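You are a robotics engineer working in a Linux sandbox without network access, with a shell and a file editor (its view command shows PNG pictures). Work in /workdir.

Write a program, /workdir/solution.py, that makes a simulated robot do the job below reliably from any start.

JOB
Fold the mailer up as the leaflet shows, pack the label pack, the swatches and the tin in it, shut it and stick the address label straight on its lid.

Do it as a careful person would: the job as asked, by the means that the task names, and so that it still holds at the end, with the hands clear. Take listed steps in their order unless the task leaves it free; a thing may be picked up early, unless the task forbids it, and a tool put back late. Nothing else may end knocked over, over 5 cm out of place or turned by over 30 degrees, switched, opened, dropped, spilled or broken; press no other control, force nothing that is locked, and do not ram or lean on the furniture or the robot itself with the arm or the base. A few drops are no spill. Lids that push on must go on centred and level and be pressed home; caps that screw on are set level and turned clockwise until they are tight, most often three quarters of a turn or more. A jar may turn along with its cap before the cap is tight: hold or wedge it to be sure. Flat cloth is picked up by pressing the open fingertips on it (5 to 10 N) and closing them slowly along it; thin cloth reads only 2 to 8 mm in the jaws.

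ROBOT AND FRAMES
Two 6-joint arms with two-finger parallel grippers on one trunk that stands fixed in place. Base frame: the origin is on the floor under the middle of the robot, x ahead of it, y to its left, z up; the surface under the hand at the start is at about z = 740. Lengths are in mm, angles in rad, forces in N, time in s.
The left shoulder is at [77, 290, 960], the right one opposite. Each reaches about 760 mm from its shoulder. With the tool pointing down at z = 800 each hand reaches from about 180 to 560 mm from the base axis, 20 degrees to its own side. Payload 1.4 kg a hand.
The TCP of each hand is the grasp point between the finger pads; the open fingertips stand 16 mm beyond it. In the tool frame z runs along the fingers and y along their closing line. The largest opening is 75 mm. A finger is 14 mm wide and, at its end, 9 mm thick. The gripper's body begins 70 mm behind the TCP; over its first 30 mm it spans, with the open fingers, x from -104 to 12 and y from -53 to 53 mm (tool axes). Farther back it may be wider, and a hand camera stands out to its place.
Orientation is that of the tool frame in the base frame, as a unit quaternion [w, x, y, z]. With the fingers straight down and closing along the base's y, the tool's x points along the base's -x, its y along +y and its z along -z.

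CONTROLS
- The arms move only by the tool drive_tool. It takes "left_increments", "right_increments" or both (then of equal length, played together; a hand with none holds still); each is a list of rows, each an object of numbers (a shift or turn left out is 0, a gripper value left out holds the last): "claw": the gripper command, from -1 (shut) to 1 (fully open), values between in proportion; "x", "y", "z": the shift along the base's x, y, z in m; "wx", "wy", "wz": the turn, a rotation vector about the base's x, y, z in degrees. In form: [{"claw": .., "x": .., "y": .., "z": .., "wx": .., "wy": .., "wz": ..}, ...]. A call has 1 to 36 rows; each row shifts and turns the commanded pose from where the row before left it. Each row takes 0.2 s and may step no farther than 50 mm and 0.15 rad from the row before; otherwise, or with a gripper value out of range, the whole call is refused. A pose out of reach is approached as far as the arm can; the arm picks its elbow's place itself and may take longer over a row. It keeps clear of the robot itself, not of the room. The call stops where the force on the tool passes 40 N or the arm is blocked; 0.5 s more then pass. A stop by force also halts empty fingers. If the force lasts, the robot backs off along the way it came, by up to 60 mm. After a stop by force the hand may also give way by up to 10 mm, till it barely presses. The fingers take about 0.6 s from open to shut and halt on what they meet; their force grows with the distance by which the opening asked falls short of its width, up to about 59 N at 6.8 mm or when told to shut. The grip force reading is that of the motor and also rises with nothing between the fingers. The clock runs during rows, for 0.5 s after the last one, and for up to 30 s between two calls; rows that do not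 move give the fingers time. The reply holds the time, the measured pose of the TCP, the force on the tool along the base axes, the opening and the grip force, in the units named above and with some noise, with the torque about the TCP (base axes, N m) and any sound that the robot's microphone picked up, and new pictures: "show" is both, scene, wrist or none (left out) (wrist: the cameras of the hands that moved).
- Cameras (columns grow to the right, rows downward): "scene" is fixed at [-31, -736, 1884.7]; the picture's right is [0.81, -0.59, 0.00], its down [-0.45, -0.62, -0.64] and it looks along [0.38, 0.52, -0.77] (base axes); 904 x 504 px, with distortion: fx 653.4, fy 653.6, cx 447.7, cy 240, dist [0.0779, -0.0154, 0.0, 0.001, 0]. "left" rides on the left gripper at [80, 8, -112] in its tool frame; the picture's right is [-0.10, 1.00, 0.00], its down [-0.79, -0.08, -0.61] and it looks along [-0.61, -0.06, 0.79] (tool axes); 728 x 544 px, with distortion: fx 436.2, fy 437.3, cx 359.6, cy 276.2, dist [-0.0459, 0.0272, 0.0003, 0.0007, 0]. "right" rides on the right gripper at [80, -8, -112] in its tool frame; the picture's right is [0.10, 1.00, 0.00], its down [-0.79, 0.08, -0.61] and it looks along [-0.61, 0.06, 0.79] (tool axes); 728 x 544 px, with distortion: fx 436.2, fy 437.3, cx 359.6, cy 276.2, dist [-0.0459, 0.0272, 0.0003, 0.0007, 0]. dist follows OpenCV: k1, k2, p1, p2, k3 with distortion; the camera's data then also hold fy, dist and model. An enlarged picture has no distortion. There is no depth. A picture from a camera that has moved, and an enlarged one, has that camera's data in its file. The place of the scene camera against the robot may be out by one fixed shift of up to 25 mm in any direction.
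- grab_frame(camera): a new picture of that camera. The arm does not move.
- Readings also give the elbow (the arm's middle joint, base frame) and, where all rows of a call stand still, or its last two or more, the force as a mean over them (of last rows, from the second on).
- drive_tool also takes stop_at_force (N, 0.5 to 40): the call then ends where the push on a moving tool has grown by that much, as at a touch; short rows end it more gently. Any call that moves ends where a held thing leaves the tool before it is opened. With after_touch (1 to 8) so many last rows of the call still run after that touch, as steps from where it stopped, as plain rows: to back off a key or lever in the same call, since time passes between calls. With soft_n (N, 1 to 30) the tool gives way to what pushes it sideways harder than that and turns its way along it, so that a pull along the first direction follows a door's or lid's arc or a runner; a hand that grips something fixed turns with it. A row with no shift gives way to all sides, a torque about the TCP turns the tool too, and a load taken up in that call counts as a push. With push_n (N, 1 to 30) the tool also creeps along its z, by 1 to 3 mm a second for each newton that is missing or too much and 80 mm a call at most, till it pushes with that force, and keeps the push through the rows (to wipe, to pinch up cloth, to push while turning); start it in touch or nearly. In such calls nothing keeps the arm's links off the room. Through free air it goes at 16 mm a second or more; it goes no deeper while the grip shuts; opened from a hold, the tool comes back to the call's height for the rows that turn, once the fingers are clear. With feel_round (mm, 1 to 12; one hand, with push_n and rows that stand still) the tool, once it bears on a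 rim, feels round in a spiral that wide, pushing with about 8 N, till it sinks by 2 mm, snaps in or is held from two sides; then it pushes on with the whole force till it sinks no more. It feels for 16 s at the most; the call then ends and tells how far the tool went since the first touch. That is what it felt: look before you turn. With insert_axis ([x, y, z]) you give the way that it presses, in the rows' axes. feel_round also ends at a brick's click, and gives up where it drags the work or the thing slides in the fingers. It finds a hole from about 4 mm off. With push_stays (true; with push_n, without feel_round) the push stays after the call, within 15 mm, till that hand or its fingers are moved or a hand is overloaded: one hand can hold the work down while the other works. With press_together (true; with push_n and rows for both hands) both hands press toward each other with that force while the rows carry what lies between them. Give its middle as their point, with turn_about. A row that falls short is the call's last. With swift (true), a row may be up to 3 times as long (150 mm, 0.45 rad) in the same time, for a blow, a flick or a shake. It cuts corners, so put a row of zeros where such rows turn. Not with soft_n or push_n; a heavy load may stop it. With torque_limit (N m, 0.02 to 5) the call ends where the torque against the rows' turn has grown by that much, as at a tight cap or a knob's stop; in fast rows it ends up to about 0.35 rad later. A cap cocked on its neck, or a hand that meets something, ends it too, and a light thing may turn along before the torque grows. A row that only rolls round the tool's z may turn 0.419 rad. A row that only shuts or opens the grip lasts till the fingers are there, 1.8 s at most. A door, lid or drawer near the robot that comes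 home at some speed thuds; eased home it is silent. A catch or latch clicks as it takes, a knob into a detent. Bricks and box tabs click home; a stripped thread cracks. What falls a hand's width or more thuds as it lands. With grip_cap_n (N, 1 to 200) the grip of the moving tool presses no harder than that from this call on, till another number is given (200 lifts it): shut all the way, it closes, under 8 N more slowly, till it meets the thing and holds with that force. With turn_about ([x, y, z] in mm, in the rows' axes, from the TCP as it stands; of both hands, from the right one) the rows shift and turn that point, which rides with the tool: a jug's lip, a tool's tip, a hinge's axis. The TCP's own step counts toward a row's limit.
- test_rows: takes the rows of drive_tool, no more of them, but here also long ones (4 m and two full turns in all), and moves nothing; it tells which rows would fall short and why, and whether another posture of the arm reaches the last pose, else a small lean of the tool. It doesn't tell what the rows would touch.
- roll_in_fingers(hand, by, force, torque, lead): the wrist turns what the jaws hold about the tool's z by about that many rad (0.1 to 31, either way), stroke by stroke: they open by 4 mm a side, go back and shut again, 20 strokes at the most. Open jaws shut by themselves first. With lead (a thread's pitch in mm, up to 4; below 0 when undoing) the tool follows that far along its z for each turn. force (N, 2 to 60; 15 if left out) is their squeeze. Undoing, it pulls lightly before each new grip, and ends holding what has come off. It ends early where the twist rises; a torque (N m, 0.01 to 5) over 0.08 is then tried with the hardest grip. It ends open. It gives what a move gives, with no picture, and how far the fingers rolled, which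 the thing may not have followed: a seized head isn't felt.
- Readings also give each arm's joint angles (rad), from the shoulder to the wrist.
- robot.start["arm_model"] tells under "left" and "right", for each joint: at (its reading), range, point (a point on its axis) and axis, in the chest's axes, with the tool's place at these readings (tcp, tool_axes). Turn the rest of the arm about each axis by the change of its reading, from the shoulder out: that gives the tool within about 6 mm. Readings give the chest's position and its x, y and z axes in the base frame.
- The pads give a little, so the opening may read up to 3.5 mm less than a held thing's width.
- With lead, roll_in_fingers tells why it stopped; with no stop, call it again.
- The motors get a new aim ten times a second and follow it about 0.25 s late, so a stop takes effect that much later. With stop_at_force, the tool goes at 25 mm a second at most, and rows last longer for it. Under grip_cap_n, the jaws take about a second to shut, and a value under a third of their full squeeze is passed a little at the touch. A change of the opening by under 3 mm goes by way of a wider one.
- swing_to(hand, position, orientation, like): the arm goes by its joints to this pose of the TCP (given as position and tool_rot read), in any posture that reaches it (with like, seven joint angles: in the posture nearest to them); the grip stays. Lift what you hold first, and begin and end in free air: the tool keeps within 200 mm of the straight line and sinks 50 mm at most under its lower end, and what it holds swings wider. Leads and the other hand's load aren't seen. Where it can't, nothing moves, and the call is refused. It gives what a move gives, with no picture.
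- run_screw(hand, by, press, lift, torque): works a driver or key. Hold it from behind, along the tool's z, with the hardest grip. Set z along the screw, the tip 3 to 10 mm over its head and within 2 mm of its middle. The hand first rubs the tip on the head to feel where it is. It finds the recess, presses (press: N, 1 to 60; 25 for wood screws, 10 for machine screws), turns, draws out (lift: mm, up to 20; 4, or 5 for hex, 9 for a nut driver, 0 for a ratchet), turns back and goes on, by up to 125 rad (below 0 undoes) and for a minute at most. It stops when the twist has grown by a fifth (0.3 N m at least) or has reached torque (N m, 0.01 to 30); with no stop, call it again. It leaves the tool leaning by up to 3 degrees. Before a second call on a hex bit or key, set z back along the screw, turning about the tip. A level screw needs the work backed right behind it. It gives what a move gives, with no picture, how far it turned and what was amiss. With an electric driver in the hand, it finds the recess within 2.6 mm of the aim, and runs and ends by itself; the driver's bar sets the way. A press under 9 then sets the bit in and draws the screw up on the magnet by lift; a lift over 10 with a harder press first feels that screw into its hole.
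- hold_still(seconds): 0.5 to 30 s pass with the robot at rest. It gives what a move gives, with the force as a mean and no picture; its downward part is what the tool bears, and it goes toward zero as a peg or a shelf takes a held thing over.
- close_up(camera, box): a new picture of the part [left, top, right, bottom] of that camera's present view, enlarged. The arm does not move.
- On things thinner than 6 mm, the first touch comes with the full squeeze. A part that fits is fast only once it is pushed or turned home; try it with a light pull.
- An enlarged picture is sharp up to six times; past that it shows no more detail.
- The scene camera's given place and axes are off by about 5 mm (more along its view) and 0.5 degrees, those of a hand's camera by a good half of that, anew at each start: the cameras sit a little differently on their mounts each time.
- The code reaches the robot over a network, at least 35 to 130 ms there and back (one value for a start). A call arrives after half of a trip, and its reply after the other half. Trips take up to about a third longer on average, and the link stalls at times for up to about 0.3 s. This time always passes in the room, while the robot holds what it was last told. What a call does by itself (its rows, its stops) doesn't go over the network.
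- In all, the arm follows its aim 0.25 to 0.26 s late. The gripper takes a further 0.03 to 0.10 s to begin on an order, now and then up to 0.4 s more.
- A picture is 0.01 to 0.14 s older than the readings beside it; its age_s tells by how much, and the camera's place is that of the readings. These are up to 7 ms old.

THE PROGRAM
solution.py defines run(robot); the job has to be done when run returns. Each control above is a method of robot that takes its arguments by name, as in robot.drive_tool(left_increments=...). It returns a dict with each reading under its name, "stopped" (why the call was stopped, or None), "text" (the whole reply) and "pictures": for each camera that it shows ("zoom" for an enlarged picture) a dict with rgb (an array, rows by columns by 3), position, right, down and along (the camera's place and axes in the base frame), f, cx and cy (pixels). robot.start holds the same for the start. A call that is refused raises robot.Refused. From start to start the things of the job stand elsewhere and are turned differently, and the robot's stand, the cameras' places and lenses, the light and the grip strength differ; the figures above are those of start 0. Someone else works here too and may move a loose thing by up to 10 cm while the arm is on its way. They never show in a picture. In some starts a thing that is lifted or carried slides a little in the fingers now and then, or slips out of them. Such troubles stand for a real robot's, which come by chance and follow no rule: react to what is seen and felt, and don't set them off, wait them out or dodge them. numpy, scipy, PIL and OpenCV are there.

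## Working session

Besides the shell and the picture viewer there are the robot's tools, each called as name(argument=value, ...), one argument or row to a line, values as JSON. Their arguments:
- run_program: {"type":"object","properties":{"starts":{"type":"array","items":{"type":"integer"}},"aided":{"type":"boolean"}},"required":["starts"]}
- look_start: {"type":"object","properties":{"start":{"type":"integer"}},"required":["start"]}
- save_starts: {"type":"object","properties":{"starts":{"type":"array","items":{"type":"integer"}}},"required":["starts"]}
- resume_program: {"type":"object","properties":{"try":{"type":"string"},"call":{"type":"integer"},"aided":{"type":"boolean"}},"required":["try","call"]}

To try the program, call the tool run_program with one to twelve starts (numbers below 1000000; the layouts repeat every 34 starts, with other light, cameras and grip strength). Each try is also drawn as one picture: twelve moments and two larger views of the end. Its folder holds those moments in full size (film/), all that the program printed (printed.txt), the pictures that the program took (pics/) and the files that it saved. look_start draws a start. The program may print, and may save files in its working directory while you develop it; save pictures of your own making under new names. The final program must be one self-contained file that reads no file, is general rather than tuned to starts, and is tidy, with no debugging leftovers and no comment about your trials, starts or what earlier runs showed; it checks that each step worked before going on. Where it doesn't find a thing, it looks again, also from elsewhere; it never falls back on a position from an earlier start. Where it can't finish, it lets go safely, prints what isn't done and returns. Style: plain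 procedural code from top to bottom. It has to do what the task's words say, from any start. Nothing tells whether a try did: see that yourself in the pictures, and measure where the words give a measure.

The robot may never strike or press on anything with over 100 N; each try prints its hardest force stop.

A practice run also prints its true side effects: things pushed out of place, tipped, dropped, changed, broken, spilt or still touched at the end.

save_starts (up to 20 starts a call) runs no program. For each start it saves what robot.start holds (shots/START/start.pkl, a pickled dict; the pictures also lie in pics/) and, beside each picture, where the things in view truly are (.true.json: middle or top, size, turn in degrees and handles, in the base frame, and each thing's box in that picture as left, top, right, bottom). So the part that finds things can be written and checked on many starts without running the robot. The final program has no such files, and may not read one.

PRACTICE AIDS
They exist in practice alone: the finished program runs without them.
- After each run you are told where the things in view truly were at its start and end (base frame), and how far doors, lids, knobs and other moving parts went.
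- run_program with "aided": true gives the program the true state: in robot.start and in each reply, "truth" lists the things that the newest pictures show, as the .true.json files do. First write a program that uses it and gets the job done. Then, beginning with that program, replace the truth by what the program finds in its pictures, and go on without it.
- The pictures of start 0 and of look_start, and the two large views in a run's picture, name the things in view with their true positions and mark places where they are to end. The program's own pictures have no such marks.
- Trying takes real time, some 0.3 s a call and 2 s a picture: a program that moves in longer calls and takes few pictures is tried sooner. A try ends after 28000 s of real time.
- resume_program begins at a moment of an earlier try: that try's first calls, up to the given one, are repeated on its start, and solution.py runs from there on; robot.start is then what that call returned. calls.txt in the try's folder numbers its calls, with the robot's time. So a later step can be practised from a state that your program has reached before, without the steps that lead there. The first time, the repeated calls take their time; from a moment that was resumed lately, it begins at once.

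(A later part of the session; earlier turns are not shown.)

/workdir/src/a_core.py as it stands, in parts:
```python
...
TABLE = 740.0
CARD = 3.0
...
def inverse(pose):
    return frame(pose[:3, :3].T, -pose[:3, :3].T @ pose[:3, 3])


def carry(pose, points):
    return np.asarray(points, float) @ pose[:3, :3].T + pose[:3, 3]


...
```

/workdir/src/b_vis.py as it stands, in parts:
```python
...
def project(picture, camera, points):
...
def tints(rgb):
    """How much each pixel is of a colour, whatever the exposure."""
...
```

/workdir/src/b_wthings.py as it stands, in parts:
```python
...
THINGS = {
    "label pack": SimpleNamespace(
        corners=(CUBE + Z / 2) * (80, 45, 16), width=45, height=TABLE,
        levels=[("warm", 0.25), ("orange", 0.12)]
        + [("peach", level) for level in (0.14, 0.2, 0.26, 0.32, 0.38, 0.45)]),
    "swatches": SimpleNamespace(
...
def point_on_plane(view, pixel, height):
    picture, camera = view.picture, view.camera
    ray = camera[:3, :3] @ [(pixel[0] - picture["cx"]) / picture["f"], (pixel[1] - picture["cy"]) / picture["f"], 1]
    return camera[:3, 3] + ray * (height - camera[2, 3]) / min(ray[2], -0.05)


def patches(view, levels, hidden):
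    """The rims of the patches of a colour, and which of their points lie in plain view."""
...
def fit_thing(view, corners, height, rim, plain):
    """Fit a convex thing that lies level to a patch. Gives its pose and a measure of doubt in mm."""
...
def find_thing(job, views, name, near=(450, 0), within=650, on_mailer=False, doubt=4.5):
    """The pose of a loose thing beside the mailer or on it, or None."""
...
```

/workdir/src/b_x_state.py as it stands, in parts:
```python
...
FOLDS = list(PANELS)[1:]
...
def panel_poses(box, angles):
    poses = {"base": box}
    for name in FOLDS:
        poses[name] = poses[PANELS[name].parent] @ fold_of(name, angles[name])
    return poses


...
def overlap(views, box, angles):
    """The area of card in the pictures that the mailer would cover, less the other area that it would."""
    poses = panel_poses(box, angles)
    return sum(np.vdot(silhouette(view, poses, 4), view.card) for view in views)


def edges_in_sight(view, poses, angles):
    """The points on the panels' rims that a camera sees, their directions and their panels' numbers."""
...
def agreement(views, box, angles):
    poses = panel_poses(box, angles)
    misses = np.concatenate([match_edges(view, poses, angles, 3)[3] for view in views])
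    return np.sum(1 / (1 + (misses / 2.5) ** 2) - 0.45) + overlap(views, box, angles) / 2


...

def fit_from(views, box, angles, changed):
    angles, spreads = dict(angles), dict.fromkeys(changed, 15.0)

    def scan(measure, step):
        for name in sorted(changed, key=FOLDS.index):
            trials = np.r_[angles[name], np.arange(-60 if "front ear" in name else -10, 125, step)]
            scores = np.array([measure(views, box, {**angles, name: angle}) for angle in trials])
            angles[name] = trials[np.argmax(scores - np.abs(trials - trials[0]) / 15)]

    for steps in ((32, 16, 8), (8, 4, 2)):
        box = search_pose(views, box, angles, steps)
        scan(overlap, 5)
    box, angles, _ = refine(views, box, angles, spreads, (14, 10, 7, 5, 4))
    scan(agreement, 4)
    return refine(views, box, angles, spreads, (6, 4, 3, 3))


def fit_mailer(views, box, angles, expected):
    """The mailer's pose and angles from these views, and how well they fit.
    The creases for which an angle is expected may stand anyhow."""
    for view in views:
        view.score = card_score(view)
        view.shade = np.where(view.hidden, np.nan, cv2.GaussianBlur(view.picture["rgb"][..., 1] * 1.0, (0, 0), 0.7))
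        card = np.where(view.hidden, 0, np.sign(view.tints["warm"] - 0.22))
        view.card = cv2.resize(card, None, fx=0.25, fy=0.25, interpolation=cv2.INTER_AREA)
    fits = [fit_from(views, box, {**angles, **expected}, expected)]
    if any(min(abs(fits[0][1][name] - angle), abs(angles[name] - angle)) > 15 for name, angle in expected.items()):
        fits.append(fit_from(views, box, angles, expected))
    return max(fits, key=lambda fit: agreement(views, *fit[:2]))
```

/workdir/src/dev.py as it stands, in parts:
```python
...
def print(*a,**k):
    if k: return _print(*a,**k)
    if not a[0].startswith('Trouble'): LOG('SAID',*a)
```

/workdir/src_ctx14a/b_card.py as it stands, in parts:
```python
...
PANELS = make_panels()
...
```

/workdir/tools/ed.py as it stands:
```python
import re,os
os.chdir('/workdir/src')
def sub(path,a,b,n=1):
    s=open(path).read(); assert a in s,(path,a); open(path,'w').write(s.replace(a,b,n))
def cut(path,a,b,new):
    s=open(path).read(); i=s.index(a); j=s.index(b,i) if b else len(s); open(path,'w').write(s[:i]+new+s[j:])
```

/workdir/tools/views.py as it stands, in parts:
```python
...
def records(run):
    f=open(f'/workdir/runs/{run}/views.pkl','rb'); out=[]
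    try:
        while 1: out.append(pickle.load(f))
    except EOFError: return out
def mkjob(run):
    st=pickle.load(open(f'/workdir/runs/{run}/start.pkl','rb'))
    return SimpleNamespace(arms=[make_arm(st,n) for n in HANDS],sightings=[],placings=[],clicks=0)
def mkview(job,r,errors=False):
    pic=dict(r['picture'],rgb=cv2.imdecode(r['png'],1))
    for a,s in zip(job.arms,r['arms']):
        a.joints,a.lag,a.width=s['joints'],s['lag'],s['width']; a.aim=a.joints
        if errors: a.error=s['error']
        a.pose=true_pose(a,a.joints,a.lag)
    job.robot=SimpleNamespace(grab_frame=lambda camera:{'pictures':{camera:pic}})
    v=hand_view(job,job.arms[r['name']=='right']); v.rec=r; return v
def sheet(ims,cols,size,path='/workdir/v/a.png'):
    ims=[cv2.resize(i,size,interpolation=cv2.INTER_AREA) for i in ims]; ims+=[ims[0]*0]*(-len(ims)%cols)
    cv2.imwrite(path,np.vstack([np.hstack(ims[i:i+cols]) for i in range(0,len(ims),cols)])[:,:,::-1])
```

```bash
cd /workdir; sed -n 25,110p src/b_wthings.py; cat > /tmp/v1.py <<'E'
exec(open('/workdir/tools/views.py').read())
ims=[]
for run,ns in (('096_start53',(528,529)),('096_start63',(470,471))):
    R=records(run)
    for r in R:
        if r['n'] in ns: print(run,r['n'],r['name']); ims.append(cv2.imdecode(r['png'],1))
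R=records('096_start53')
for r in R:
    if 530<=r['n']<=543: print(r['n'],r['name']); ims.append(cv2.imdecode(r['png'],1))
sheet(ims[:8],3,(480,360))
E
python3 -W ignore /tmp/v1.py
```

```text
    return camera[:3, 3] + ray * (height - camera[2, 3]) / min(ray[2], -0.05)


def patches(view, levels, hidden):
    """The rims of the patches of a colour, and which of their points lie in plain view."""
    cut_off = grown(np.pad(hidden[1:-1, 1:-1], 1, constant_values=True), 3)
    for tint, level in levels:
        mask = ((view.tints[tint] > level) & ~hidden).astype(np.uint8)
        if tint == "white":
            mask = cv2.morphologyEx(mask, cv2.MORPH_CLOSE, np.ones((5, 5), np.uint8))
            mask = cv2.morphologyEx(mask, cv2.MORPH_OPEN, cv2.getStructuringElement(cv2.MORPH_ELLIPSE, (9, 9)))
        for rim in cv2.findContours(mask, cv2.RETR_EXTERNAL, cv2.CHAIN_APPROX_NONE)[0]:
            if len(rim) > 70:
                yield rim[:, 0], ~cut_off[rim[:, 0, 1], rim[:, 0, 0]]


def fit_thing(view, corners, height, rim, plain):
    """Fit a convex thing that lies level to a patch. Gives its pose and a measure of doubt in mm."""
    middle = point_on_plane(view, rim.mean(0), height + corners[:, 2].mean())
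    scale = np.linalg.norm(middle - view.camera[:3, 3]) / view.picture["f"]
    usable = plain[np.argmax(rim @ RING.T, 0)]
    extents = (rim @ RING.T).max(0) + 0.5

    def outline(values):
        return project(view.picture, view.camera, carry(flat(*values, height), corners))

    def misses(values):
        return ((outline(values) @ RING.T).max(0) - extents)[usable] * scale

    areas = [cv2.contourArea(cv2.convexHull(points.astype(np.float32))) for points in (rim, outline([*middle[:2], 0]))]
    if usable.mean() < 0.6 or not 0.55 < areas[0] / areas[1] < 1.5:
        return None, np.inf
    guess = min(([*middle[:2], yaw] for yaw in range(0, 180, 15)), key=lambda values: np.abs(misses(values)).sum())
    fit = least_squares(misses, guess, loss="soft_l1", max_nfev=15)
    return flat(*fit.x, height), np.sqrt(np.mean(fit.fun ** 2)) + 4 * (1 - usable.mean()) + scale


def mailer_in_picture(job, view):
    mask = np.zeros(view.hidden.shape, np.uint8)
    for name, panel in PANELS.items():
        corners = np.array([(x, y, z) for x, y in panel.outline for z in (0, CARD)])
        paint_hull(mask, project(view.picture, view.camera, carry(job.box @ panel_pose(name, job.angles), corners)))
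    return grown(mask, 3)


def find_thing(job, views, name, near=(450, 0), within=650, on_mailer=False, doubt=4.5):
    """The pose of a loose thing beside the mailer or on it, or None."""
    thing, found = THINGS[name], [(doubt, None)]
    height = thing.height + CARD * on_mailer
    for view in views:
        hidden = view.hidden if on_mailer else view.hidden | mailer_in_picture(job, view)
        for rim, plain in patches(view, thing.levels, hidden):
            place = point_on_plane(view, rim.mean(0), height)
            if np.linalg.norm(place[:2] - np.asarray(near)[:2]) < within and place[0] < 790:
                found.append(fit_thing(view, thing.corners, height, rim, plain)[::-1])
    return min(found, key=lambda fit: fit[0])[1]


# ---------------------------------------------------------------- the room on the table

STEP = 4


def map_table(job, views):
    """Which cells of the floor plan show the table's colour or the card, and where its front edge is."""
    blank = np.zeros(floor_plan(STEP).shape[:2], np.uint8)
    cv2.fillPoly(blank, [plan_cell(carry(job.box, np.c_[OUTLINE, np.zeros(len(OUTLINE))]), STEP)], 1)
    around = grown(blank, 12) & ~grown(blank, 3)
    votes, floor = np.zeros((2, *blank.shape)), np.zeros((2, *blank.shape))
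    for arm in job.arms:
        own = [view for view in views if view.arm is arm]
        colours = np.array([[from_above(view, view.tints[tint], STEP) for tint in ("orange", "blue")] for view in own])
        usual = np.nanmedian(colours[:, :, around], axis=(0, 2))
        change = colours - usual[:, None, None]
        votes += [(np.linalg.norm(change, axis=1) < 0.07).sum(0), np.isfinite(change[:, 0]).sum(0)]
        floor += [(change[:, 1] > 0.15).sum(0), np.isfinite(change[:, 0]).sum(0)]
    table = cv2.medianBlur(((votes[0] > 0.3 * votes[1]) | grown(blank, 2)).astype(np.uint8), 5)
    middle = slice(*plan_cell([(0, -300), (0, 300)], STEP)[:, 0])
    rows = floor[0, :, middle].sum(1) - votes[0, :, middle].sum(1)
    return table, max(150, STEP * int(np.argmax(np.cumsum(rows[:450 // STEP])) + 1))
096_start53 529 left
096_start63 471 left
532 left
535 left
538 left
541 left
```

View /workdir/v/a.png

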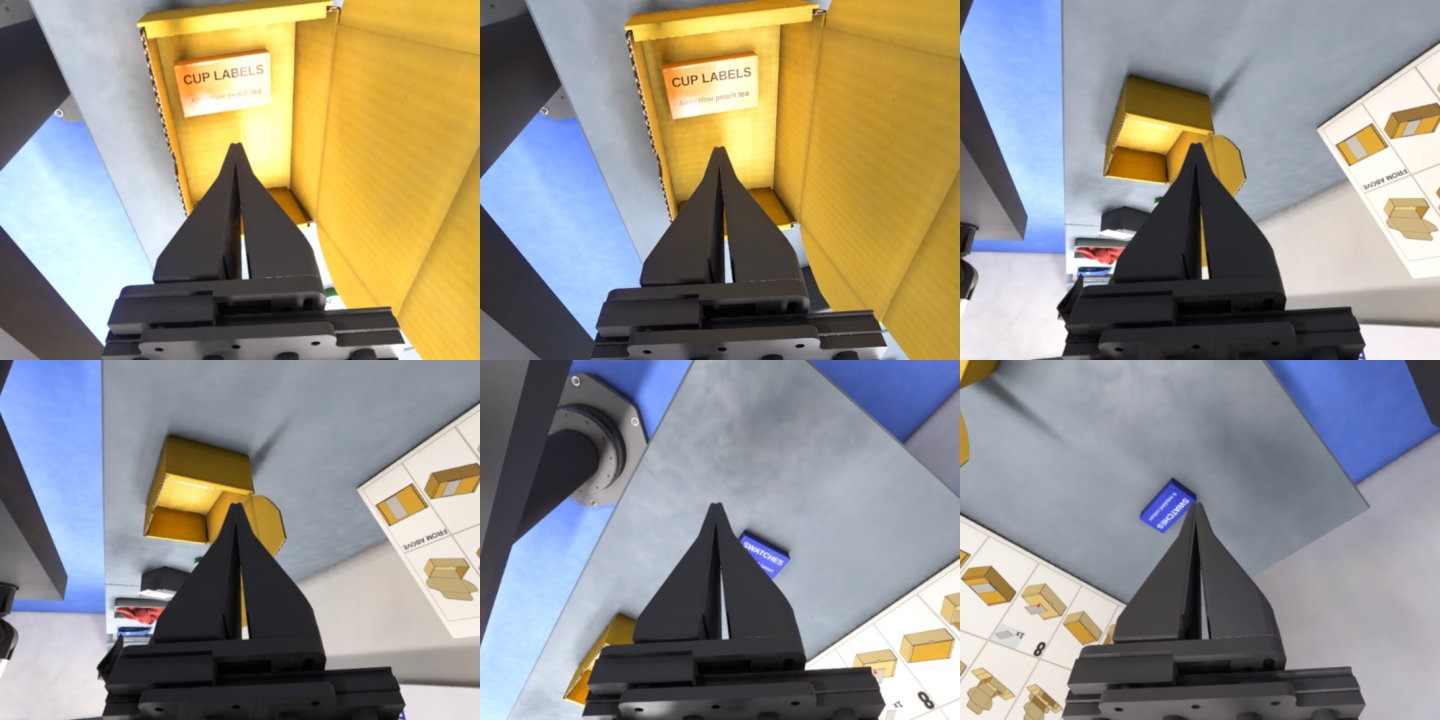

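```bash
cd /workdir; grep -n "def tints_of" -A22 src/b_vis.py | head -40; grep -n "tints" src/b_vis.py | head; sed -n 12,93p src/c_plan.py; ls runs/09[3-6]*/views.pkl | wc -l
```

```text
86:    view = SimpleNamespace(picture=picture, arm=arm, joints=arm.joints, lag=arm.lag, tints=tints(picture["rgb"]))
98:def tints(rgb):
222:    plans = np.array([from_above(view, np.sign(view.tints["warm"] - 0.22), step) for view in views])
240:                if view.arm is arm and (view.tints["warm"] > 0.22).mean() > 0.04 and view.camera[2, 3] > 1000]

def distances(mask):
    """Each cell's distance from a mask, negative within it."""
    outside, inside = (cv2.distanceTransform(part.astype(np.uint8), cv2.DIST_L2, 5) for part in (~mask, mask))
    return (outside - inside) * STEP


def value_at(plan, points):
    cells = plan_cell(points, STEP)
    return plan[np.clip(cells[..., 1], 0, plan.shape[0] - 1), np.clip(cells[..., 0], 0, plan.shape[1] - 1)]


def covered(poses, outline):
    mask = np.zeros(floor_plan(STEP).shape[:2], np.uint8)
    for pose in poses:
        cv2.fillPoly(mask, [plan_cell(carry(pose, np.c_[outline, np.zeros(len(outline))]), STEP)], 1)
    return mask > 0


def rectangle(half_width, near, far):
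    return np.array([(-half_width, near), (half_width, near), (half_width, far), (-half_width, far)])


def plan_places(job, views):
    """Choose three places clear of all that stands on the table: to fold the front wall, to fold the
    sides, and to pack and shut the mailer."""
    table, job.edge = map_table(job, views)
    plan = floor_plan(STEP)
    loose = np.array([job.things[name][:3, 3] for name in PACKED])
    blocked = (table == 0) & (plan[..., 0] > job.edge + 40)
    blocked &= np.linalg.norm(plan[:, :, None] - loose, axis=-1).min(-1) > 68
    blocked = cv2.morphologyEx(blocked.astype(np.uint8), cv2.MORPH_OPEN, np.ones((5, 5), np.uint8)) > 0
    job.clearance = distances(blocked | covered([job.things["address label"]], rectangle(65, -30, 90)))

    def cost(poses, points, margin):
        points = np.vstack([carry(pose, points) for pose in poses])
        return np.max(np.maximum(margin - value_at(job.clearance, points), 0))

    def sweep(first):
        turned = flat(*carry(first, MIDDLE)[:2], yaw_of(job.box) + np.clip(
            wrap(yaw_of(first) - yaw_of(job.box)), -45, 45)) @ shift(*-MIDDLE)
        return course(job.box, turned)[1:] + course(turned, first, count=12)

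    def cost_of_sides(place):
        x, y, yaw = place
        nearest = carry(flat(*place), HANDS_AT_EARS)[:, 0].min()
        return (cost([flat(*place)], np.vstack([RIM, HANDS_AT_SIDES]), 22)
                + 2 * max(0, job.edge + 72 - x) + 1.5 * max(0, 252 - nearest)
                + abs(x - 390) / 10 + abs(y + 15) / 15 + abs(yaw + 94) / 2)

    def cost_of_front(choice):
        first, bulge = choice
        knocks = (cost([first], np.vstack([RIM, HAND_AT_FRONT * (first[0, 0], 1, 0)]), 25)
                  + 0.5 * cost(sweep(first), RIM, 20) + cost(course(first, job.second, bulge, 13), RIM, 15))
        return (knocks + 2 * max(0, job.edge + 75 - first[0, 3]) + abs(wrap(yaw_of(first) - yaw_of(job.box))) / 7
                + bulge / 10 + np.linalg.norm(carry(first, MIDDLE)[:2] - (400, 0)) / 12)

    job.second = flat(*min(((x, y, yaw) for x in range(365, 416, 10) for y in range(-70, 71, 10)
                            for yaw in (-100, -94, -88, -82)), key=cost_of_sides))
    job.first, job.bulge = min(((flat(x, y, yaw) @ shift(*-MIDDLE), bulge) for x in range(370, 441, 15)
                                for y in range(-80, 81, 20) for yaw in (0, 180) for bulge in (0, 25, 50)),
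                               key=cost_of_front)
    job.third = flat(np.clip(job.edge + 64, 385, 405), 0, -90)
    job.swept = distances(covered(sweep(job.first) + course(job.first, job.second, job.bulge, 13), OUTLINE)
                          | covered([job.second], rectangle(262, -20, 50))
                          | covered([job.third], rectangle(195, -60, 200)))
    sideways = [pose[1, 3] for pose in job.things.values()]
    job.sides = min(-335, *sideways), max(335, *sideways)


def parking_spot(job, arm, name):
    """A place on the table within easy reach, away from the mailer's way and from the other things."""
    plan = floor_plan(STEP)
    reach = np.linalg.norm(plan[..., :2] - arm.points[0][:2], axis=-1)
    others = np.min([np.linalg.norm(plan - job.things[other][:3, 3], axis=-1) for other in PACKED if other != name], 0)
    room = np.minimum.reduce([job.swept - 45, job.clearance - 75, others - 85, np.full(reach.shape, 40)])
    allowed = ((abs(reach - 365) < 90) & (plan[..., 0] > max(330, job.edge + 50)) & (plan[..., 1] * arm.side > 0)
               & (plan[..., 1] > job.sides[0]) & (plan[..., 1] < job.sides[1]))
    worth = room - np.linalg.norm(plan - job.things[name][:3, 3], axis=-1) / 40
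    return plan[allowed][np.argmax(worth[allowed])]


29
```

```bash
cd /workdir; sed -n 98,110p src/b_vis.py; cat > /tmp/ins.py <<'E'
exec(open('/workdir/tools/views.py').read())
import re
out=[]
for d in sorted(glob.glob('/workdir/runs/09[3-6]*')):
    run=d.split('/')[-1]
    if not os.path.exists(d+'/views.pkl'): continue
    ns=[(int(m[1]),m[2]) for m in re.finditer(r'\[(\d+) \d+s\] inside (label pack|swatches|tin)',open(d+'/log.txt').read())]
    if not ns: continue
    try: R=records(run)
    except Exception as e: print(run,e); continue
    for n,name in ns:
        for r in R:
            if r['n']==n: out.append((run,name,r))
pickle.dump(out,open('/workdir/v/inside.pkl','wb')); print(len(out))
ims=[cv2.imdecode(r['png'],1)[:300,150:550] for run,name,r in out if name=='label pack']
print([run for run,name,r in out if name=='label pack'])
sheet(ims,6,(240,180))
E
python3 -W ignore /tmp/ins.py
```

```text
def tints(rgb):
    """How much each pixel is of a colour, whatever the exposure."""
    red, green, blue = cv2.GaussianBlur(rgb.astype(np.float32), (0, 0), 0.7).transpose(2, 0, 1)
    warm = (np.minimum(red, 1.15 * green) - blue) / (red + 25)
    warm = np.maximum(warm, np.minimum(0.6, warm * np.interp(green, [245, 254], [1, 4]))).astype(np.float32)
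    return {"warm": warm, "orange": (red - green) / (red + 25),
            "blue": (blue - green) / (blue + 25), "green": (green - np.maximum(red, blue)) / (green + 25),
            "peach": (red - green) / (np.abs(red - blue) + 12) * (red > blue + 20),
            "white": np.minimum(np.minimum(red, green), blue) / 255}


def floor_plan(step):
    """Points of the table's plane in front of the robot; rows run along x and columns along y."""
75
['093_start11', '093_start16', '093_start20', '093_start20', '093_start30', '093_start35', '093_start40', '093_start44', '093_start9', '095_start68', '095_start71', '095_start73', '095_start76', '095_start81', '095_start82', '095_start85', '096_start41', '096_start52', '096_start53', '096_start55', '096_start57', '096_start58', '096_start61', '096_start62', '096_start63', '096_start66', '096_start67']
```

View /workdir/v/a.png

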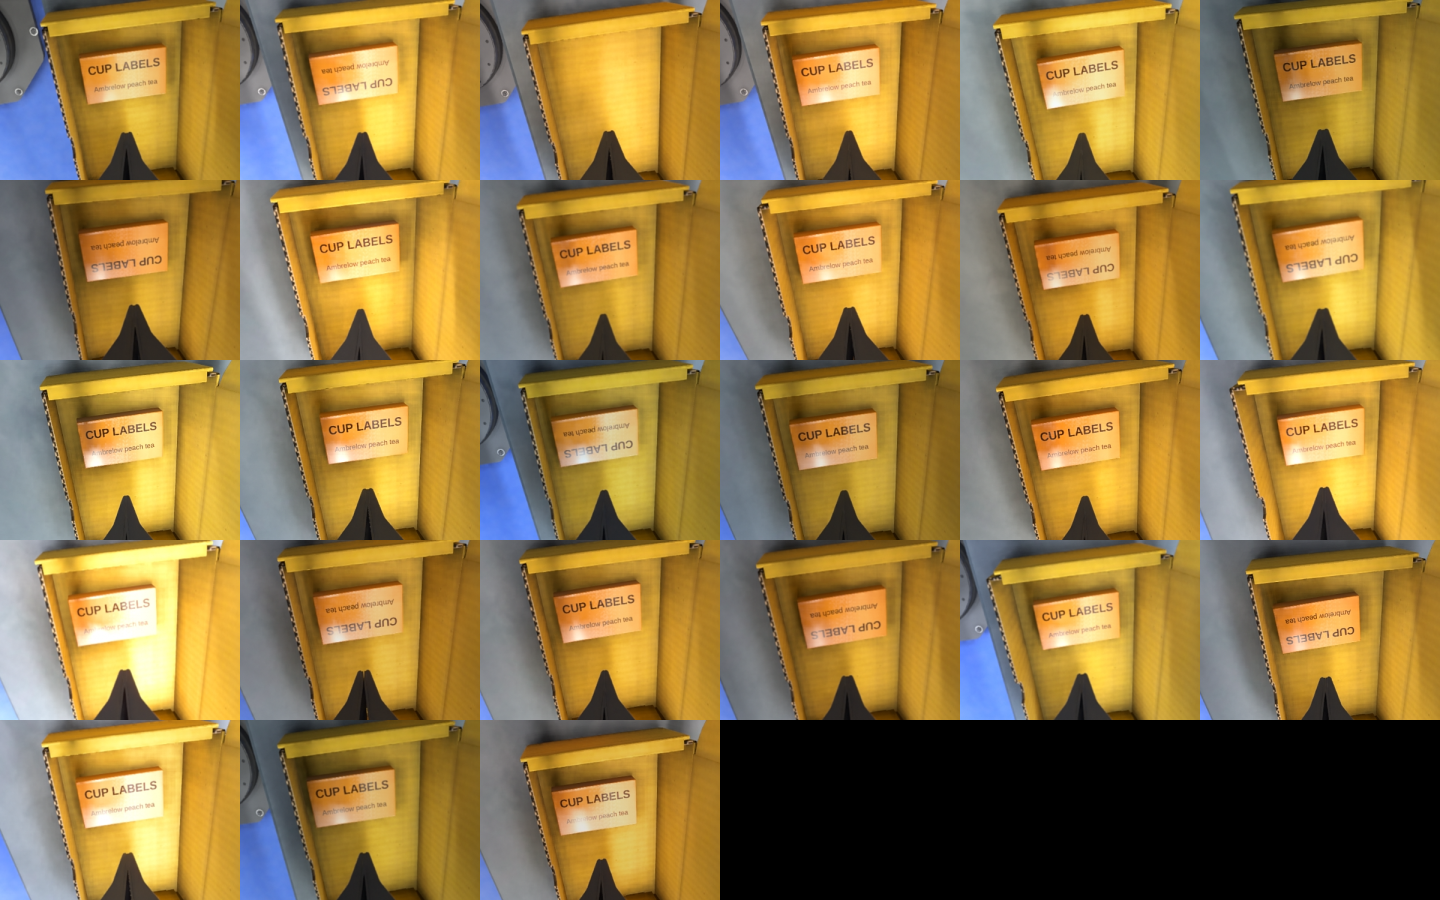

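```bash
cd /workdir; cat > /tmp/ins2.py <<'E'
exec(open('/workdir/tools/views.py').read())
out=pickle.load(open('/workdir/v/inside.pkl','rb'))
old=THINGS['label pack'].levels
for run,name,r in out:
    job=mkjob(run); v=mkview(job,r,True); job.box=r['box']; job.angles=r['angles']
    red,green,blue=cv2.GaussianBlur(v.picture['rgb'].astype(np.float32),(0,0),0.7).transpose(2,0,1)
    v.tints['pale']=(blue-green)/(red+25)
    o=f'{run} {name[:5]}'
    if name!='label pack':
        p=find_thing(job,[v],name,job.box[:3,3],100,True,13)
        if p is None: print(o,None)
        continue
    for levels in (old,[('pale',l) for l in (-0.5,-0.44,-0.38,-0.32,-0.26,-0.2)]):
        thing=THINGS[name]; F=[]
        for lv in levels:
          for rim,plain in patches(v,[lv],v.hidden):
            place=point_on_plane(v,rim.mean(0),TABLE+CARD)
            if np.linalg.norm(place[:2]-job.box[:2,3])<100:
                p,d=fit_thing(v,thing.corners,TABLE+CARD,rim,plain)
                if p is not None: F.append((round(d,1),lv[1],carry(inverse(job.box),p[:3,3])[:2]))
        F.sort(key=lambda f:f[0]); o+=f'  | {F[0] if F else None} n{len(F)}'
    print(o)
E
python3 -W ignore /tmp/ins2.py | sed 's/np.float64//g; s/array//g'
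```

```text
093_start11 label  | ((1.0), 0.32, ([-45.2,   0.6])) n2  | ((2.0), -0.38, ([-43.8,   0.4])) n2
093_start16 label  | ((5.0), 0.32, ([-48.8,  -8.5])) n2  | ((1.7), -0.38, ([-45.5,  -6.3])) n2
093_start20 label  | None n0  | None n0
093_start20 label  | ((8.1), 0.38, ([-45.6,  -6.1])) n2  | ((2.2), -0.38, ([-43. ,  -5.5])) n3
093_start30 label  | ((2.7), 0.32, ([-42.4,   1.3])) n2  | ((2.5), -0.38, ([-39. ,   2.4])) n2
093_start35 label  | ((1.4), 0.32, ([-46. ,  -1.3])) n2  | ((1.9), -0.38, ([-45.7,  -2. ])) n2
093_start40 label  | ((1.4), 0.38, ([-45.1,  -3.7])) n3  | ((1.9), -0.38, ([-44.9,  -4.5])) n2
093_start44 label  | ((5.4), 0.38, ([-46.9,  -1.9])) n1  | ((2.6), -0.38, ([-46.7,  -1.4])) n1
093_start9 label  | ((1.5), 0.38, ([-45.2,  -3.8])) n3  | ((2.5), -0.38, ([-43.3,  -3.6])) n2
095_start68 label  | ((6.5), 0.38, ([-45.6,  -5.5])) n2  | ((2.4), -0.38, ([-42.8,  -4.8])) n2
095_start71 label  | ((1.3), 0.38, ([-42.4,  -2.2])) n2  | ((2.5), -0.38, ([-39.7,  -1.4])) n2
095_start73 label  | ((1.1), 0.32, ([-45.4,  -0.7])) n2  | ((2.4), -0.38, ([-42.9,  -0.1])) n2
095_start76 label  | ((7.0), 0.32, ([-43.8,  -1.1])) n2  | ((1.7), -0.38, ([-44. ,  -1.1])) n2
095_start81 label  | ((6.5), 0.32, ([-52.4,  -3.1])) n2  | ((2.6), -0.38, ([-40.3,   1. ])) n2
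095_start82 label  | ((5.8), 0.26, ([-53.6,  -8.6])) n3  | ((2.0), -0.38, ([-44.2,  -4.8])) n3
095_start85 label  | ((1.0), 0.32, ([-43.3,  -6.2])) n3  | ((2.3), -0.38, ([-40.9,  -6.1])) n2
096_start41 label  | ((5.8), 0.38, ([-43.6,  -5.3])) n2  | ((2.4), -0.38, ([-41.4,  -4.9])) n1
096_start52 label  | ((9.0), 0.38, ([-42.5,   0.5])) n1  | ((1.9), -0.38, ([-42.,  -0.])) n2
096_start53 label  | None n0  | ((4.4), -0.26, ([-39.4,  -6.2])) n2
096_start55 label  | ((1.4), 0.38, ([-45.9,  -2.2])) n2  | ((1.7), -0.38, ([-45.4,  -2.4])) n3
096_start57 label  | ((1.6), 0.38, ([-45. ,  -4.1])) n2  | ((1.2), -0.38, ([-45.8,  -4.4])) n2
096_start58 label  | ((1.1), 0.38, ([-42.3,   0.4])) n2  | ((1.8), -0.38, ([-41.5,   0.3])) n2
096_start61 label  | ((1.0), 0.32, ([-42.6,  -1. ])) n2  | ((1.8), -0.38, ([-41.6,  -1.3])) n2
096_start62 label  | ((1.4), 0.38, ([-43.1,  -6.1])) n2  | ((1.4), -0.38, ([-44.1,  -6.3])) n1
096_start63 label  | ((6.9), 0.32, ([-38.3,  74.7])) n2  | ((2.0), -0.38, ([-41.3,  -2.9])) n4
096_start66 label  | ((1.5), 0.32, ([-43.8,  -7.9])) n2  | ((2.6), -0.32, ([-42.7,  -8.9])) n2
096_start67 label  | ((9.4), 0.38, ([-39.9,  -6.5])) n1  | ((1.5), -0.38, ([-40.8,  -6.5])) n3
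```

```bash
cd /workdir; python3 - <<'E'
import json,glob,numpy as np,collections
D=collections.defaultdict(dict)
for s in range(34):
    for f in glob.glob(f'/workdir/shots/{s}/**/*.true.json',recursive=True):
        J=json.load(open(f)); J=J if isinstance(J,list) else J.get('things',J)
        for t in J:
            if 'centre' in t: D[t['name']][s]=t['centre']
for k,v in D.items():
    if 'mailer ' in k: continue
    a=np.array(list(v.values())); print(k,len(a),a.min(0),a.max(0))
E
./sl 096_start65 255 347 200 's/ [lr][OIPW].\S+//g'
```

```text
mailer 34 [ 293. -187.  741.] [562. 111. 741.]
label pack 34 [253. 139. 748.] [632. 518. 748.]
swatches 33 [242. 159. 748.] [638. 490. 748.]
tin 33 [ 267. -524.  748.] [700. -48. 748.]
address label 33 [ 394. -494.  815.] [ 708. -259.  815.]
label feeder 7 [ 430. -509.  777.] [ 591. -290.  777.]
[263 522s] ==> (383,-16,-92) sh0.98 be-:21
[273 540s] over173  l:tip[-55.3  84.1  10.5] err[-6.4 -0.9 -6.6] F[-3.3 -4.7  4.1] w0 F=85 lfe~-28 lbe=172 rfe=-31 rbe=90 box=[379, -22, 741],-93,t0
[279 549s] ==> (383,-19,-92) sh0.94 be-:93
[292 570s] 130  r:tip[ 84.5 -63.1  12.7] err[ 5.6 -2.7 -3.3] F[1.2 0.8 1.1] w60 F=90 lfe=-28 lbe~90 rfe=129 rbe=90 box=[376, -20, 742],-93,t0
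[294 573s] squeezed  r:tip[ 75.4 -57.4  14.5] err[ 3.4 -0.4 -1.5] F[ 1.2 -1.3  0.7] w7 F=90 lfe=-28 lbe=90 rfe=169 rbe=90 box=[376, -20, 742],-93,t0
[301 582s] ==> (380,-15,-93) sh0.96 fe+:-0!92
[313 605s] 130  r:tip[ 81.4 -61.7  13.5] err[ 2.5 -1.3 -2.5] F[1.3 1.3 1.1] w60 F=90 lfe=-28 lbe~90 rfe=135 rbe=90 box=[373, -20, 742],-93,t0
[315 607s] squeezed  r:tip[ 74.4 -56.9  14.3] err[ 2.4  0.1 -1.7] F[ 0.2 -1.1  0.2] w6 F=90 lfe=-28 lbe~90 rfe=172 rbe=90 box=[372, -20, 742],-93,t0
[322 616s] ==> (376,-15,-93) sh0.96 fe+:0!97
[335 641s] 130  r:tip[ 79.5 -61.6  13.9] err[ 0.6 -1.2 -2.1] F[1.6 0.5 0.3] w60 F=90 lfe=-28 lbe~90 rfe=137 rbe=90 box=[369, -20, 742],-93,t0
[337 643s] squeezed  r:tip[ 72.6 -56.   14.8] err[ 0.6  1.  -1.2] F[ 1.3 -0.9 -0.8] w6 F=90 lfe=-28 lbe~90 rfe=172 rbe=90 box=[369, -19, 742],-93,t0
[344 652s] ==> (373,-15,-92) sh0.93 fe+:1!100
[344 652s] SAID Giving up: could not fold the right front ear flap. Not done: fold the mailer, pack it, shut it, stick the address label on.
[347 659s] END F~90 lfe=-28 lbe=90 rfe=100 rbe=90 box=[369, -19, 742],-93,t0
```

```bash
cd /workdir; grep -n "^def " src/d_fold.py; sed -n '/^def fold_front_ear/,/^def raise_back/p' src/d_fold.py
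```

```text
7:def arm_at(job, side):
12:def direction(out, angle):
16:def toward_robot(job, along):
20:def placed(job, pose, opening=None, push=(0, 0, 0), speed=None):
25:def spring(length, angle, rest=0.0):
30:def hold_down(job, arm, place, heading, lean, opening=75, force=20):
37:def hold_base(job, side):
41:def pinch_up(job, arm, edge, out, heading, span=66, angle=35, force=22):
65:def approach_edge(job, arm, pose, out, opening):
73:def lay_over(job, arm, hinge, out, size, heading, start, end, binding=0.0, lean=30):
118:def pinch_front(job):
126:def lay_front(job):
136:def grip_front(job, arm, side):
149:def let_go(job, arm, opening=40):
155:def carry_box(job, goal):
170:def pinch_side(job, side):
175:def pinch_back_ear(job, side):
180:def lay_back_ear(job, side):
188:def fold_front_ear(job, side):
218:def raise_back(job):
249:def side_path(job, side):
276:def roll_side(job, side):
290:def astride(job, side, height, opening, press, tilt=4):
296:def hold_wall(job, side):
303:def lock_side(job, side):
335:def fold_side(job, side):
def fold_front_ear(job, side):
    """Push the ear round its upright crease with one finger, then squeeze it against the wall."""
    arm, other = arm_at(job, side), arm_at(job, -side)
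    start = job.angles["front ear", side]

    def way(angle, radius, opening):
        along = np.array([side * np.cos(np.radians(angle)), np.sin(np.radians(angle)), 0])
        edge = np.array([side * 95, -59, 16]) + along * radius
        middle = edge + side * 7 * X - Y * (opening / 2 + np.interp(angle, [60, 120], [10, -1]))
        return placed(job, hand(middle, 90 + side * 90, side * 41 * X), opening)

    beside = way(min(start, 0) - 35, 45, 0).pose
    pushing = [way(min(start, 0), 37, 0), way(0, 42, 0), way(30, 41, 0), way(50, 39, 0)]
    straddling = [way(52, 38, 20), way(54, 38, 40), way(56, 38, 60), way(80, 38, 60), way(105, 37, 60),
                  way(130, 36, 60)]
    squeezed = hand((side * 72, -57, 16), 90 + side * 90, side * 41 * X)
    grip_front(job, other, -side)
    go_above(job, arm, beside, 0, 80)
    move(job, arm, point(beside, speed=70), within=3)
    move(job, arm, pushing, speed=70)
    move(job, arm, straddling, speed=70)
    MARK(job,'130',arm)
    move(job, arm, [placed(job, shift(y=-8) @ squeezed, 44), placed(job, shift(y=-2) @ squeezed, 28),
                    placed(job, squeezed, 14), placed(job, squeezed, 6), placed(job, squeezed)])
    MARK(job,'squeezed',arm)
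    move(job, arm, [placed(job, shift(y=-2) @ squeezed, 28), *straddling[:1:-1], shift(z=80) @ straddling[2].pose])
    let_go(job, other)
    return {("front ear", side): 90}


def raise_back(job):
```

```bash
cd /workdir; ls tools; cat > /tmp/v2.py <<'E'
exec(open('/workdir/tools/views.py').read())
run='096_start65'; R=records(run); job=mkjob(run)
rs=[r for r in R if 299<=r['n']<=301]
views=[mkview(job,r,True) for r in rs]
_,expected,angles,box=rs[0]['tag']
print(expected)
b,a,sh=fit_mailer(views,box,angles,expected)
print(sh,a['front ear',1])
for ang in (0,60,80,88,92,96,100,110):
    A={**a,('front ear',1):ang}; print(ang,round(agreement(views,b,A),1),round(overlap(views,b,A),1))
ims=[]
for v in views:
    im=v.picture['rgb'].copy()
    for ang,c in ((0,(255,0,0)),(92,(0,0,255))):
        A={**a,('front ear',1):ang}; P=panel_poses(b,A)
        pts,_,own=edges_in_sight(v,P,A)
        for p in project(v.picture,v.camera,pts[own==list(PANELS).index(('front ear',1))]): cv2.circle(im,tuple(int(x) for x in p),1,c,-1)
    im[v.hidden]=im[v.hidden]//2+np.array([0,60,0],np.uint8)
    ims.append(im)
sheet(ims,2,(728,544))
E
python3 -W ignore /tmp/v2.py
```

```text
a1.py
a2.py
a3.py
a4.py
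a5.py
a6.py
domain.py
dry.py
ed.py
est.py
fchk.py
feas.py
geo.py
geo2.py
grasps.py
hang.py
lay.py
moved.py
opt.py
outline.py
overview.py
plan.py
poses.py
rc.py
reach.py
rec.py
sheet.py
surv.py
testest.py
top.py
unused.py
views.py
{('front ear', 1): 90}
0.9601063829787234 -0.33236668049551066
0 3327.9 5935.4
60 3315.1 5936.0
80 3319.0 5936.0
88 3326.0 5936.0
92 3330.3 5936.0
96 3333.1 5936.0
100 3330.3 5936.0
110 3318.1 5936.0
```

View /workdir/v/a.png

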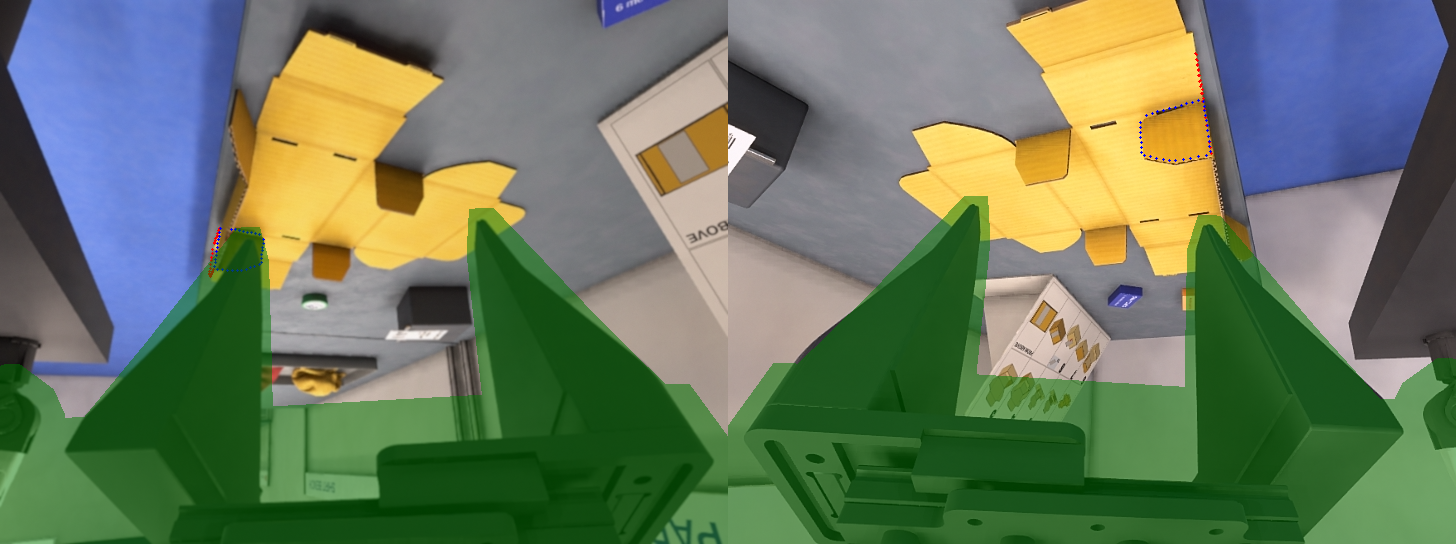

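```bash
cd /workdir; cat tools/testest.py | head -50; python3 - <<'E'
import re,glob,collections
n=0
for d in sorted(glob.glob('/workdir/runs/09[56]*')):
    o=[]
    for l in open(d+'/log.txt'):
        if '==>' in l:
            n+=1
            for m in re.finditer(r'(\S+):(-?\d+)!(-?\d+)',l):
                if abs(int(m[2])-int(m[3]))>9: o.append(l.split()[0][1:]+':'+m[0])
    if o: print(d[-11:],' '.join(o)[:400])
print(n)
E
```

```text
exec(open('/workdir/tools/est.py').read())
def short(k): return k if isinstance(k,str) else ''.join(w[0] for w in k[0].split())+'-+'[k[1]>0]
def expect(c,k):
    b=c.before[k]
    if k=='front': return 85 if b>17 else 15
    if k in('back','lid'): return b
    if k=='tuck': return 82
    return {'front ear':-30 if len(c.names)>1 else 90,'back ear':90 if len(c.names)>1 else 15,'inner':15,'wing':35}[k[0]]
def one(c,keep=False):
    V=views_of(c); t=time.time()
    box0=c.box0
    if np.linalg.norm(box0[:2,3]-c.box[:2,3])>40 or abs(wrap(yaw_of(box0)-yaw_of(c.box)))>20: box0=c.box@flat(25,-20,15,0)
    box,ang,share=fit_mailer(V,box0,c.before,{k:expect(c,k) for k in c.names})
    d=inverse(c.box)@box
    o=f"{c.run[-7:]} {c.n} d{d[:2,3]} {yaw_of(d):.1f} sh{share:.2f} "+' '.join(f'{short(k)} {c.angles[k]:.0f}>{ang[k]:.0f}' for k in FOLDS if k in c.names or abs(ang[k]-c.angles[k])>4)+f' t{c.tilt} {time.time()-t:.1f}s'
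    bad=np.abs(d[:2,3]).max()>2.5 or abs(yaw_of(d))>1.3 or any(abs(ang[k]-c.angles[k])>(3 if c.angles[k]<30 and k[0]!='front ear' else 5) for k in c.names)
    return (o,bad,V,box,ang) if keep else (o,bad,share,np.r_[d[:2,3],yaw_of(d)])
if __name__=='__main__':
    import multiprocessing as mp
    cv2.setNumThreads(1)
    C=[c for run,st in RUNS if any(a in run for a in sys.argv[2:]) for c in cases(run,st)]
    def f(i): return one(C[i])
    with mp.Pool(2) as p: R=p.map(f,range(len(C)),1)
    for r in R:
        if r[1] or sys.argv[1]=='all': print(r[0])
    print(len(R),'bad',sum(r[1] for r in R),'share',np.percentile([r[2] for r in R],[0,10,50]).round(2).tolist(),'med err',np.median(np.abs([r[3] for r in R]),0))
095_start71 687:tuck:76!86
095_start76 309:t+:11!0 309:i+:6!23 335:t+:11!0 335:i+:6!23 356:t+:11!0 356:i+:6!23 367:t+:11!0 367:i+:13!28 379:t+:11!0 379:i+:19!35 461:lid:-18!-4 461:be-:36!91 461:w+:18!-1 461:o+:112!90 483:be+:55!91 483:w+:25!-1 514:tuck:21!-1 514:be+:55!90 514:w+:25!-1 526:be+:55!90 526:w+:25!-1 554:be+:55!90 554:w+:25!-1 579:be+:55!90 579:w+:25!-1 606:be+:55!90 606:w+:25!-1 630:w-:-17!2 630:be+:55!90 630:w+:24!-1 642:w
096_start55 617:lid:97!82 617:tuck:78!98 628:tuck:78!98 681:tuck:78!97 693:tuck:78!97 706:lid:96!75 706:tuck:79!98 718:lid:94!75 718:tuck:79!98
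096_start57 578:tuck:98!88
096_start58 666:tuck:74!84 678:tuck:74!84 691:i-:94!104 703:i-:94!104
096_start61 680:tuck:76!87 692:tuck:75!87 705:tuck:78!88
096_start65 301:fe+:-0!92 322:fe+:0!97 344:fe+:1!100
734
```

```bash
cd /workdir; cp -r src src_ctx15a; cat > tools/regress.py <<'E'
"""regress.py FILTER-EXPR [run-glob] : refit logged observations; e = expected dict, T = truth angles"""
exec(open('/workdir/tools/views.py').read())
import multiprocessing as mp
TN={'front':'front wall','back':'back wall','lid':'lid','tuck':'tuck flap'}
for s_,w_ in((-1,'left'),(1,'right')):
    for k_,n_ in(('front ear','front ear'),('back ear','back ear'),('outer','outer wall'),('top','wall top'),('inner','inner wall'),('wing','lid wing')): TN[k_,s_]=w_+' '+n_
def short(k): return k if isinstance(k,str) else ''.join(w[0] for w in k[0].split())+'-+'[k[1]>0]
def states(run):
    f=open(f'/workdir/runs/{run}/states.pkl','rb'); S=[]
    try:
        while 1: S.append(pickle.load(f))
    except EOFError: return S
def cases(pattern):
    for d in sorted(glob.glob('/workdir/runs/'+pattern)):
        run=d.split('/')[-1]
        if not os.path.exists(d+'/views.pkl'): continue
        R=records(run)
        for n,T,D,box,angles,seen in states(run):
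            rs=[r for r in R if n-2<=r['n']<=n and isinstance(r['tag'],tuple)]
            if not rs: continue
            _,e,before,box0=rs[0]['tag']
            yield SimpleNamespace(run=run,n=n,rs=rs,e=dict(e),before=before,box0=box0,old=angles,T={k:T[TN[k]]['now'] for k in FOLDS if TN[k] in seen})
TWEAK=lambda c:None
def one(i):
    c=C[i]; job=mkjob(c.run); V=[mkview(job,r,True) for r in c.rs]; TWEAK(c)
    box,a,sh=fit_mailer(V,c.box0,c.before,c.e)
    keys=[k for k in FOLDS if k in c.e or k in c.T and abs(c.T[k]-a[k])>6]
    bad=any(k in c.T and abs(c.T[k]-a[k])>6 and k!='tuck' or abs(a[k]-c.old[k])>6 and k!='tuck' for k in keys)
    return bad,f'{c.run[-11:]} {c.n} sh{sh:.2f} '+' '.join(f"{short(k)} {c.T.get(k,np.nan):.0f}:{c.old[k]:.0f}>{a[k]:.0f}" for k in keys),a,c.T,c.old
if __name__=='__main__':
    cv2.setNumThreads(1)
    if len(sys.argv)>3: exec(sys.argv[3])
    C=[c for c in cases(sys.argv[2]) if eval(sys.argv[1],dict(e=c.e,T=c.T,b=c.before,c=c))]
    with mp.Pool(2) as p: R=p.map(one,range(len(C)),1)
    for r in R:
        if r[0]: print(r[1])
    print(len(R),'cases')
    pickle.dump([r[1:] for r in R],open('/workdir/v/regress.pkl','wb'))
E
cd src; python3 - <<'E'
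exec(open('/workdir/tools/ed.py').read())
sub('b_x_state.py','''def fit_from(views, box, angles, changed):
    angles, spreads = dict(angles), dict.fromkeys(changed, 15.0)
''','''def fit_from(views, box, guess, changed):
    angles, spreads = dict(guess), dict.fromkeys(changed, 15.0)
''')
sub('b_x_state.py','''np.r_[angles[name], np.arange(-60''','''np.r_[angles[name], guess[name], np.arange(-60''')
sub('b_x_state.py','''np.abs(trials - trials[0]) / 15''','''np.abs(trials - guess[name]) / 15''')
sub('b_x_state.py','''    return max(fits, key=lambda fit: agreement(views, *fit[:2]))''','''    return max(fits, key=lambda fit: agreement(views, *fit[:2])
               - sum(abs(fit[1][name] - angle) for name, angle in expected.items()) / 15)''')
E
cd ..; export OMP_NUM_THREADS=1 OPENBLAS_NUM_THREADS=1; time python3 -W ignore tools/regress.py "any(k[0]=='front ear' for k in e)" '09[56]*'
```

```text
095_start76 309 sh0.93 front 86:86>86 back nan:0>1 lid nan:-1>-1 tuck nan:0>0 fe- -28:-29>-29 be- nan:93>94 w- nan:0>0 o- nan:-1>-1 t- 0:9>7 i- 20:14>15 fe+ -28:-28>-28 be+ 91:90>91 w+ 0:-1>-1 o+ 0:2>2 t+ 0:11>11 i+ 23:6>6
095_start76 335 sh0.93 t- 0:9>9 i- 20:14>14 fe+ 93:95>95 t+ 0:11>11 i+ 23:6>6
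095_start76 356 sh0.91 fe- 92:93>93 t- 0:8>8 i- 20:13>13 t+ 0:11>11 i+ 23:6>6
096_start65 301 sh0.94 fe+ 92:-0>93
096_start65 322 sh0.93 fe+ 97:0>98
096_start65 344 sh0.90 fe+ 100:1>99
86 cases
real	4m22.320s
user	8m28.478s
sys	0m1.820s
```

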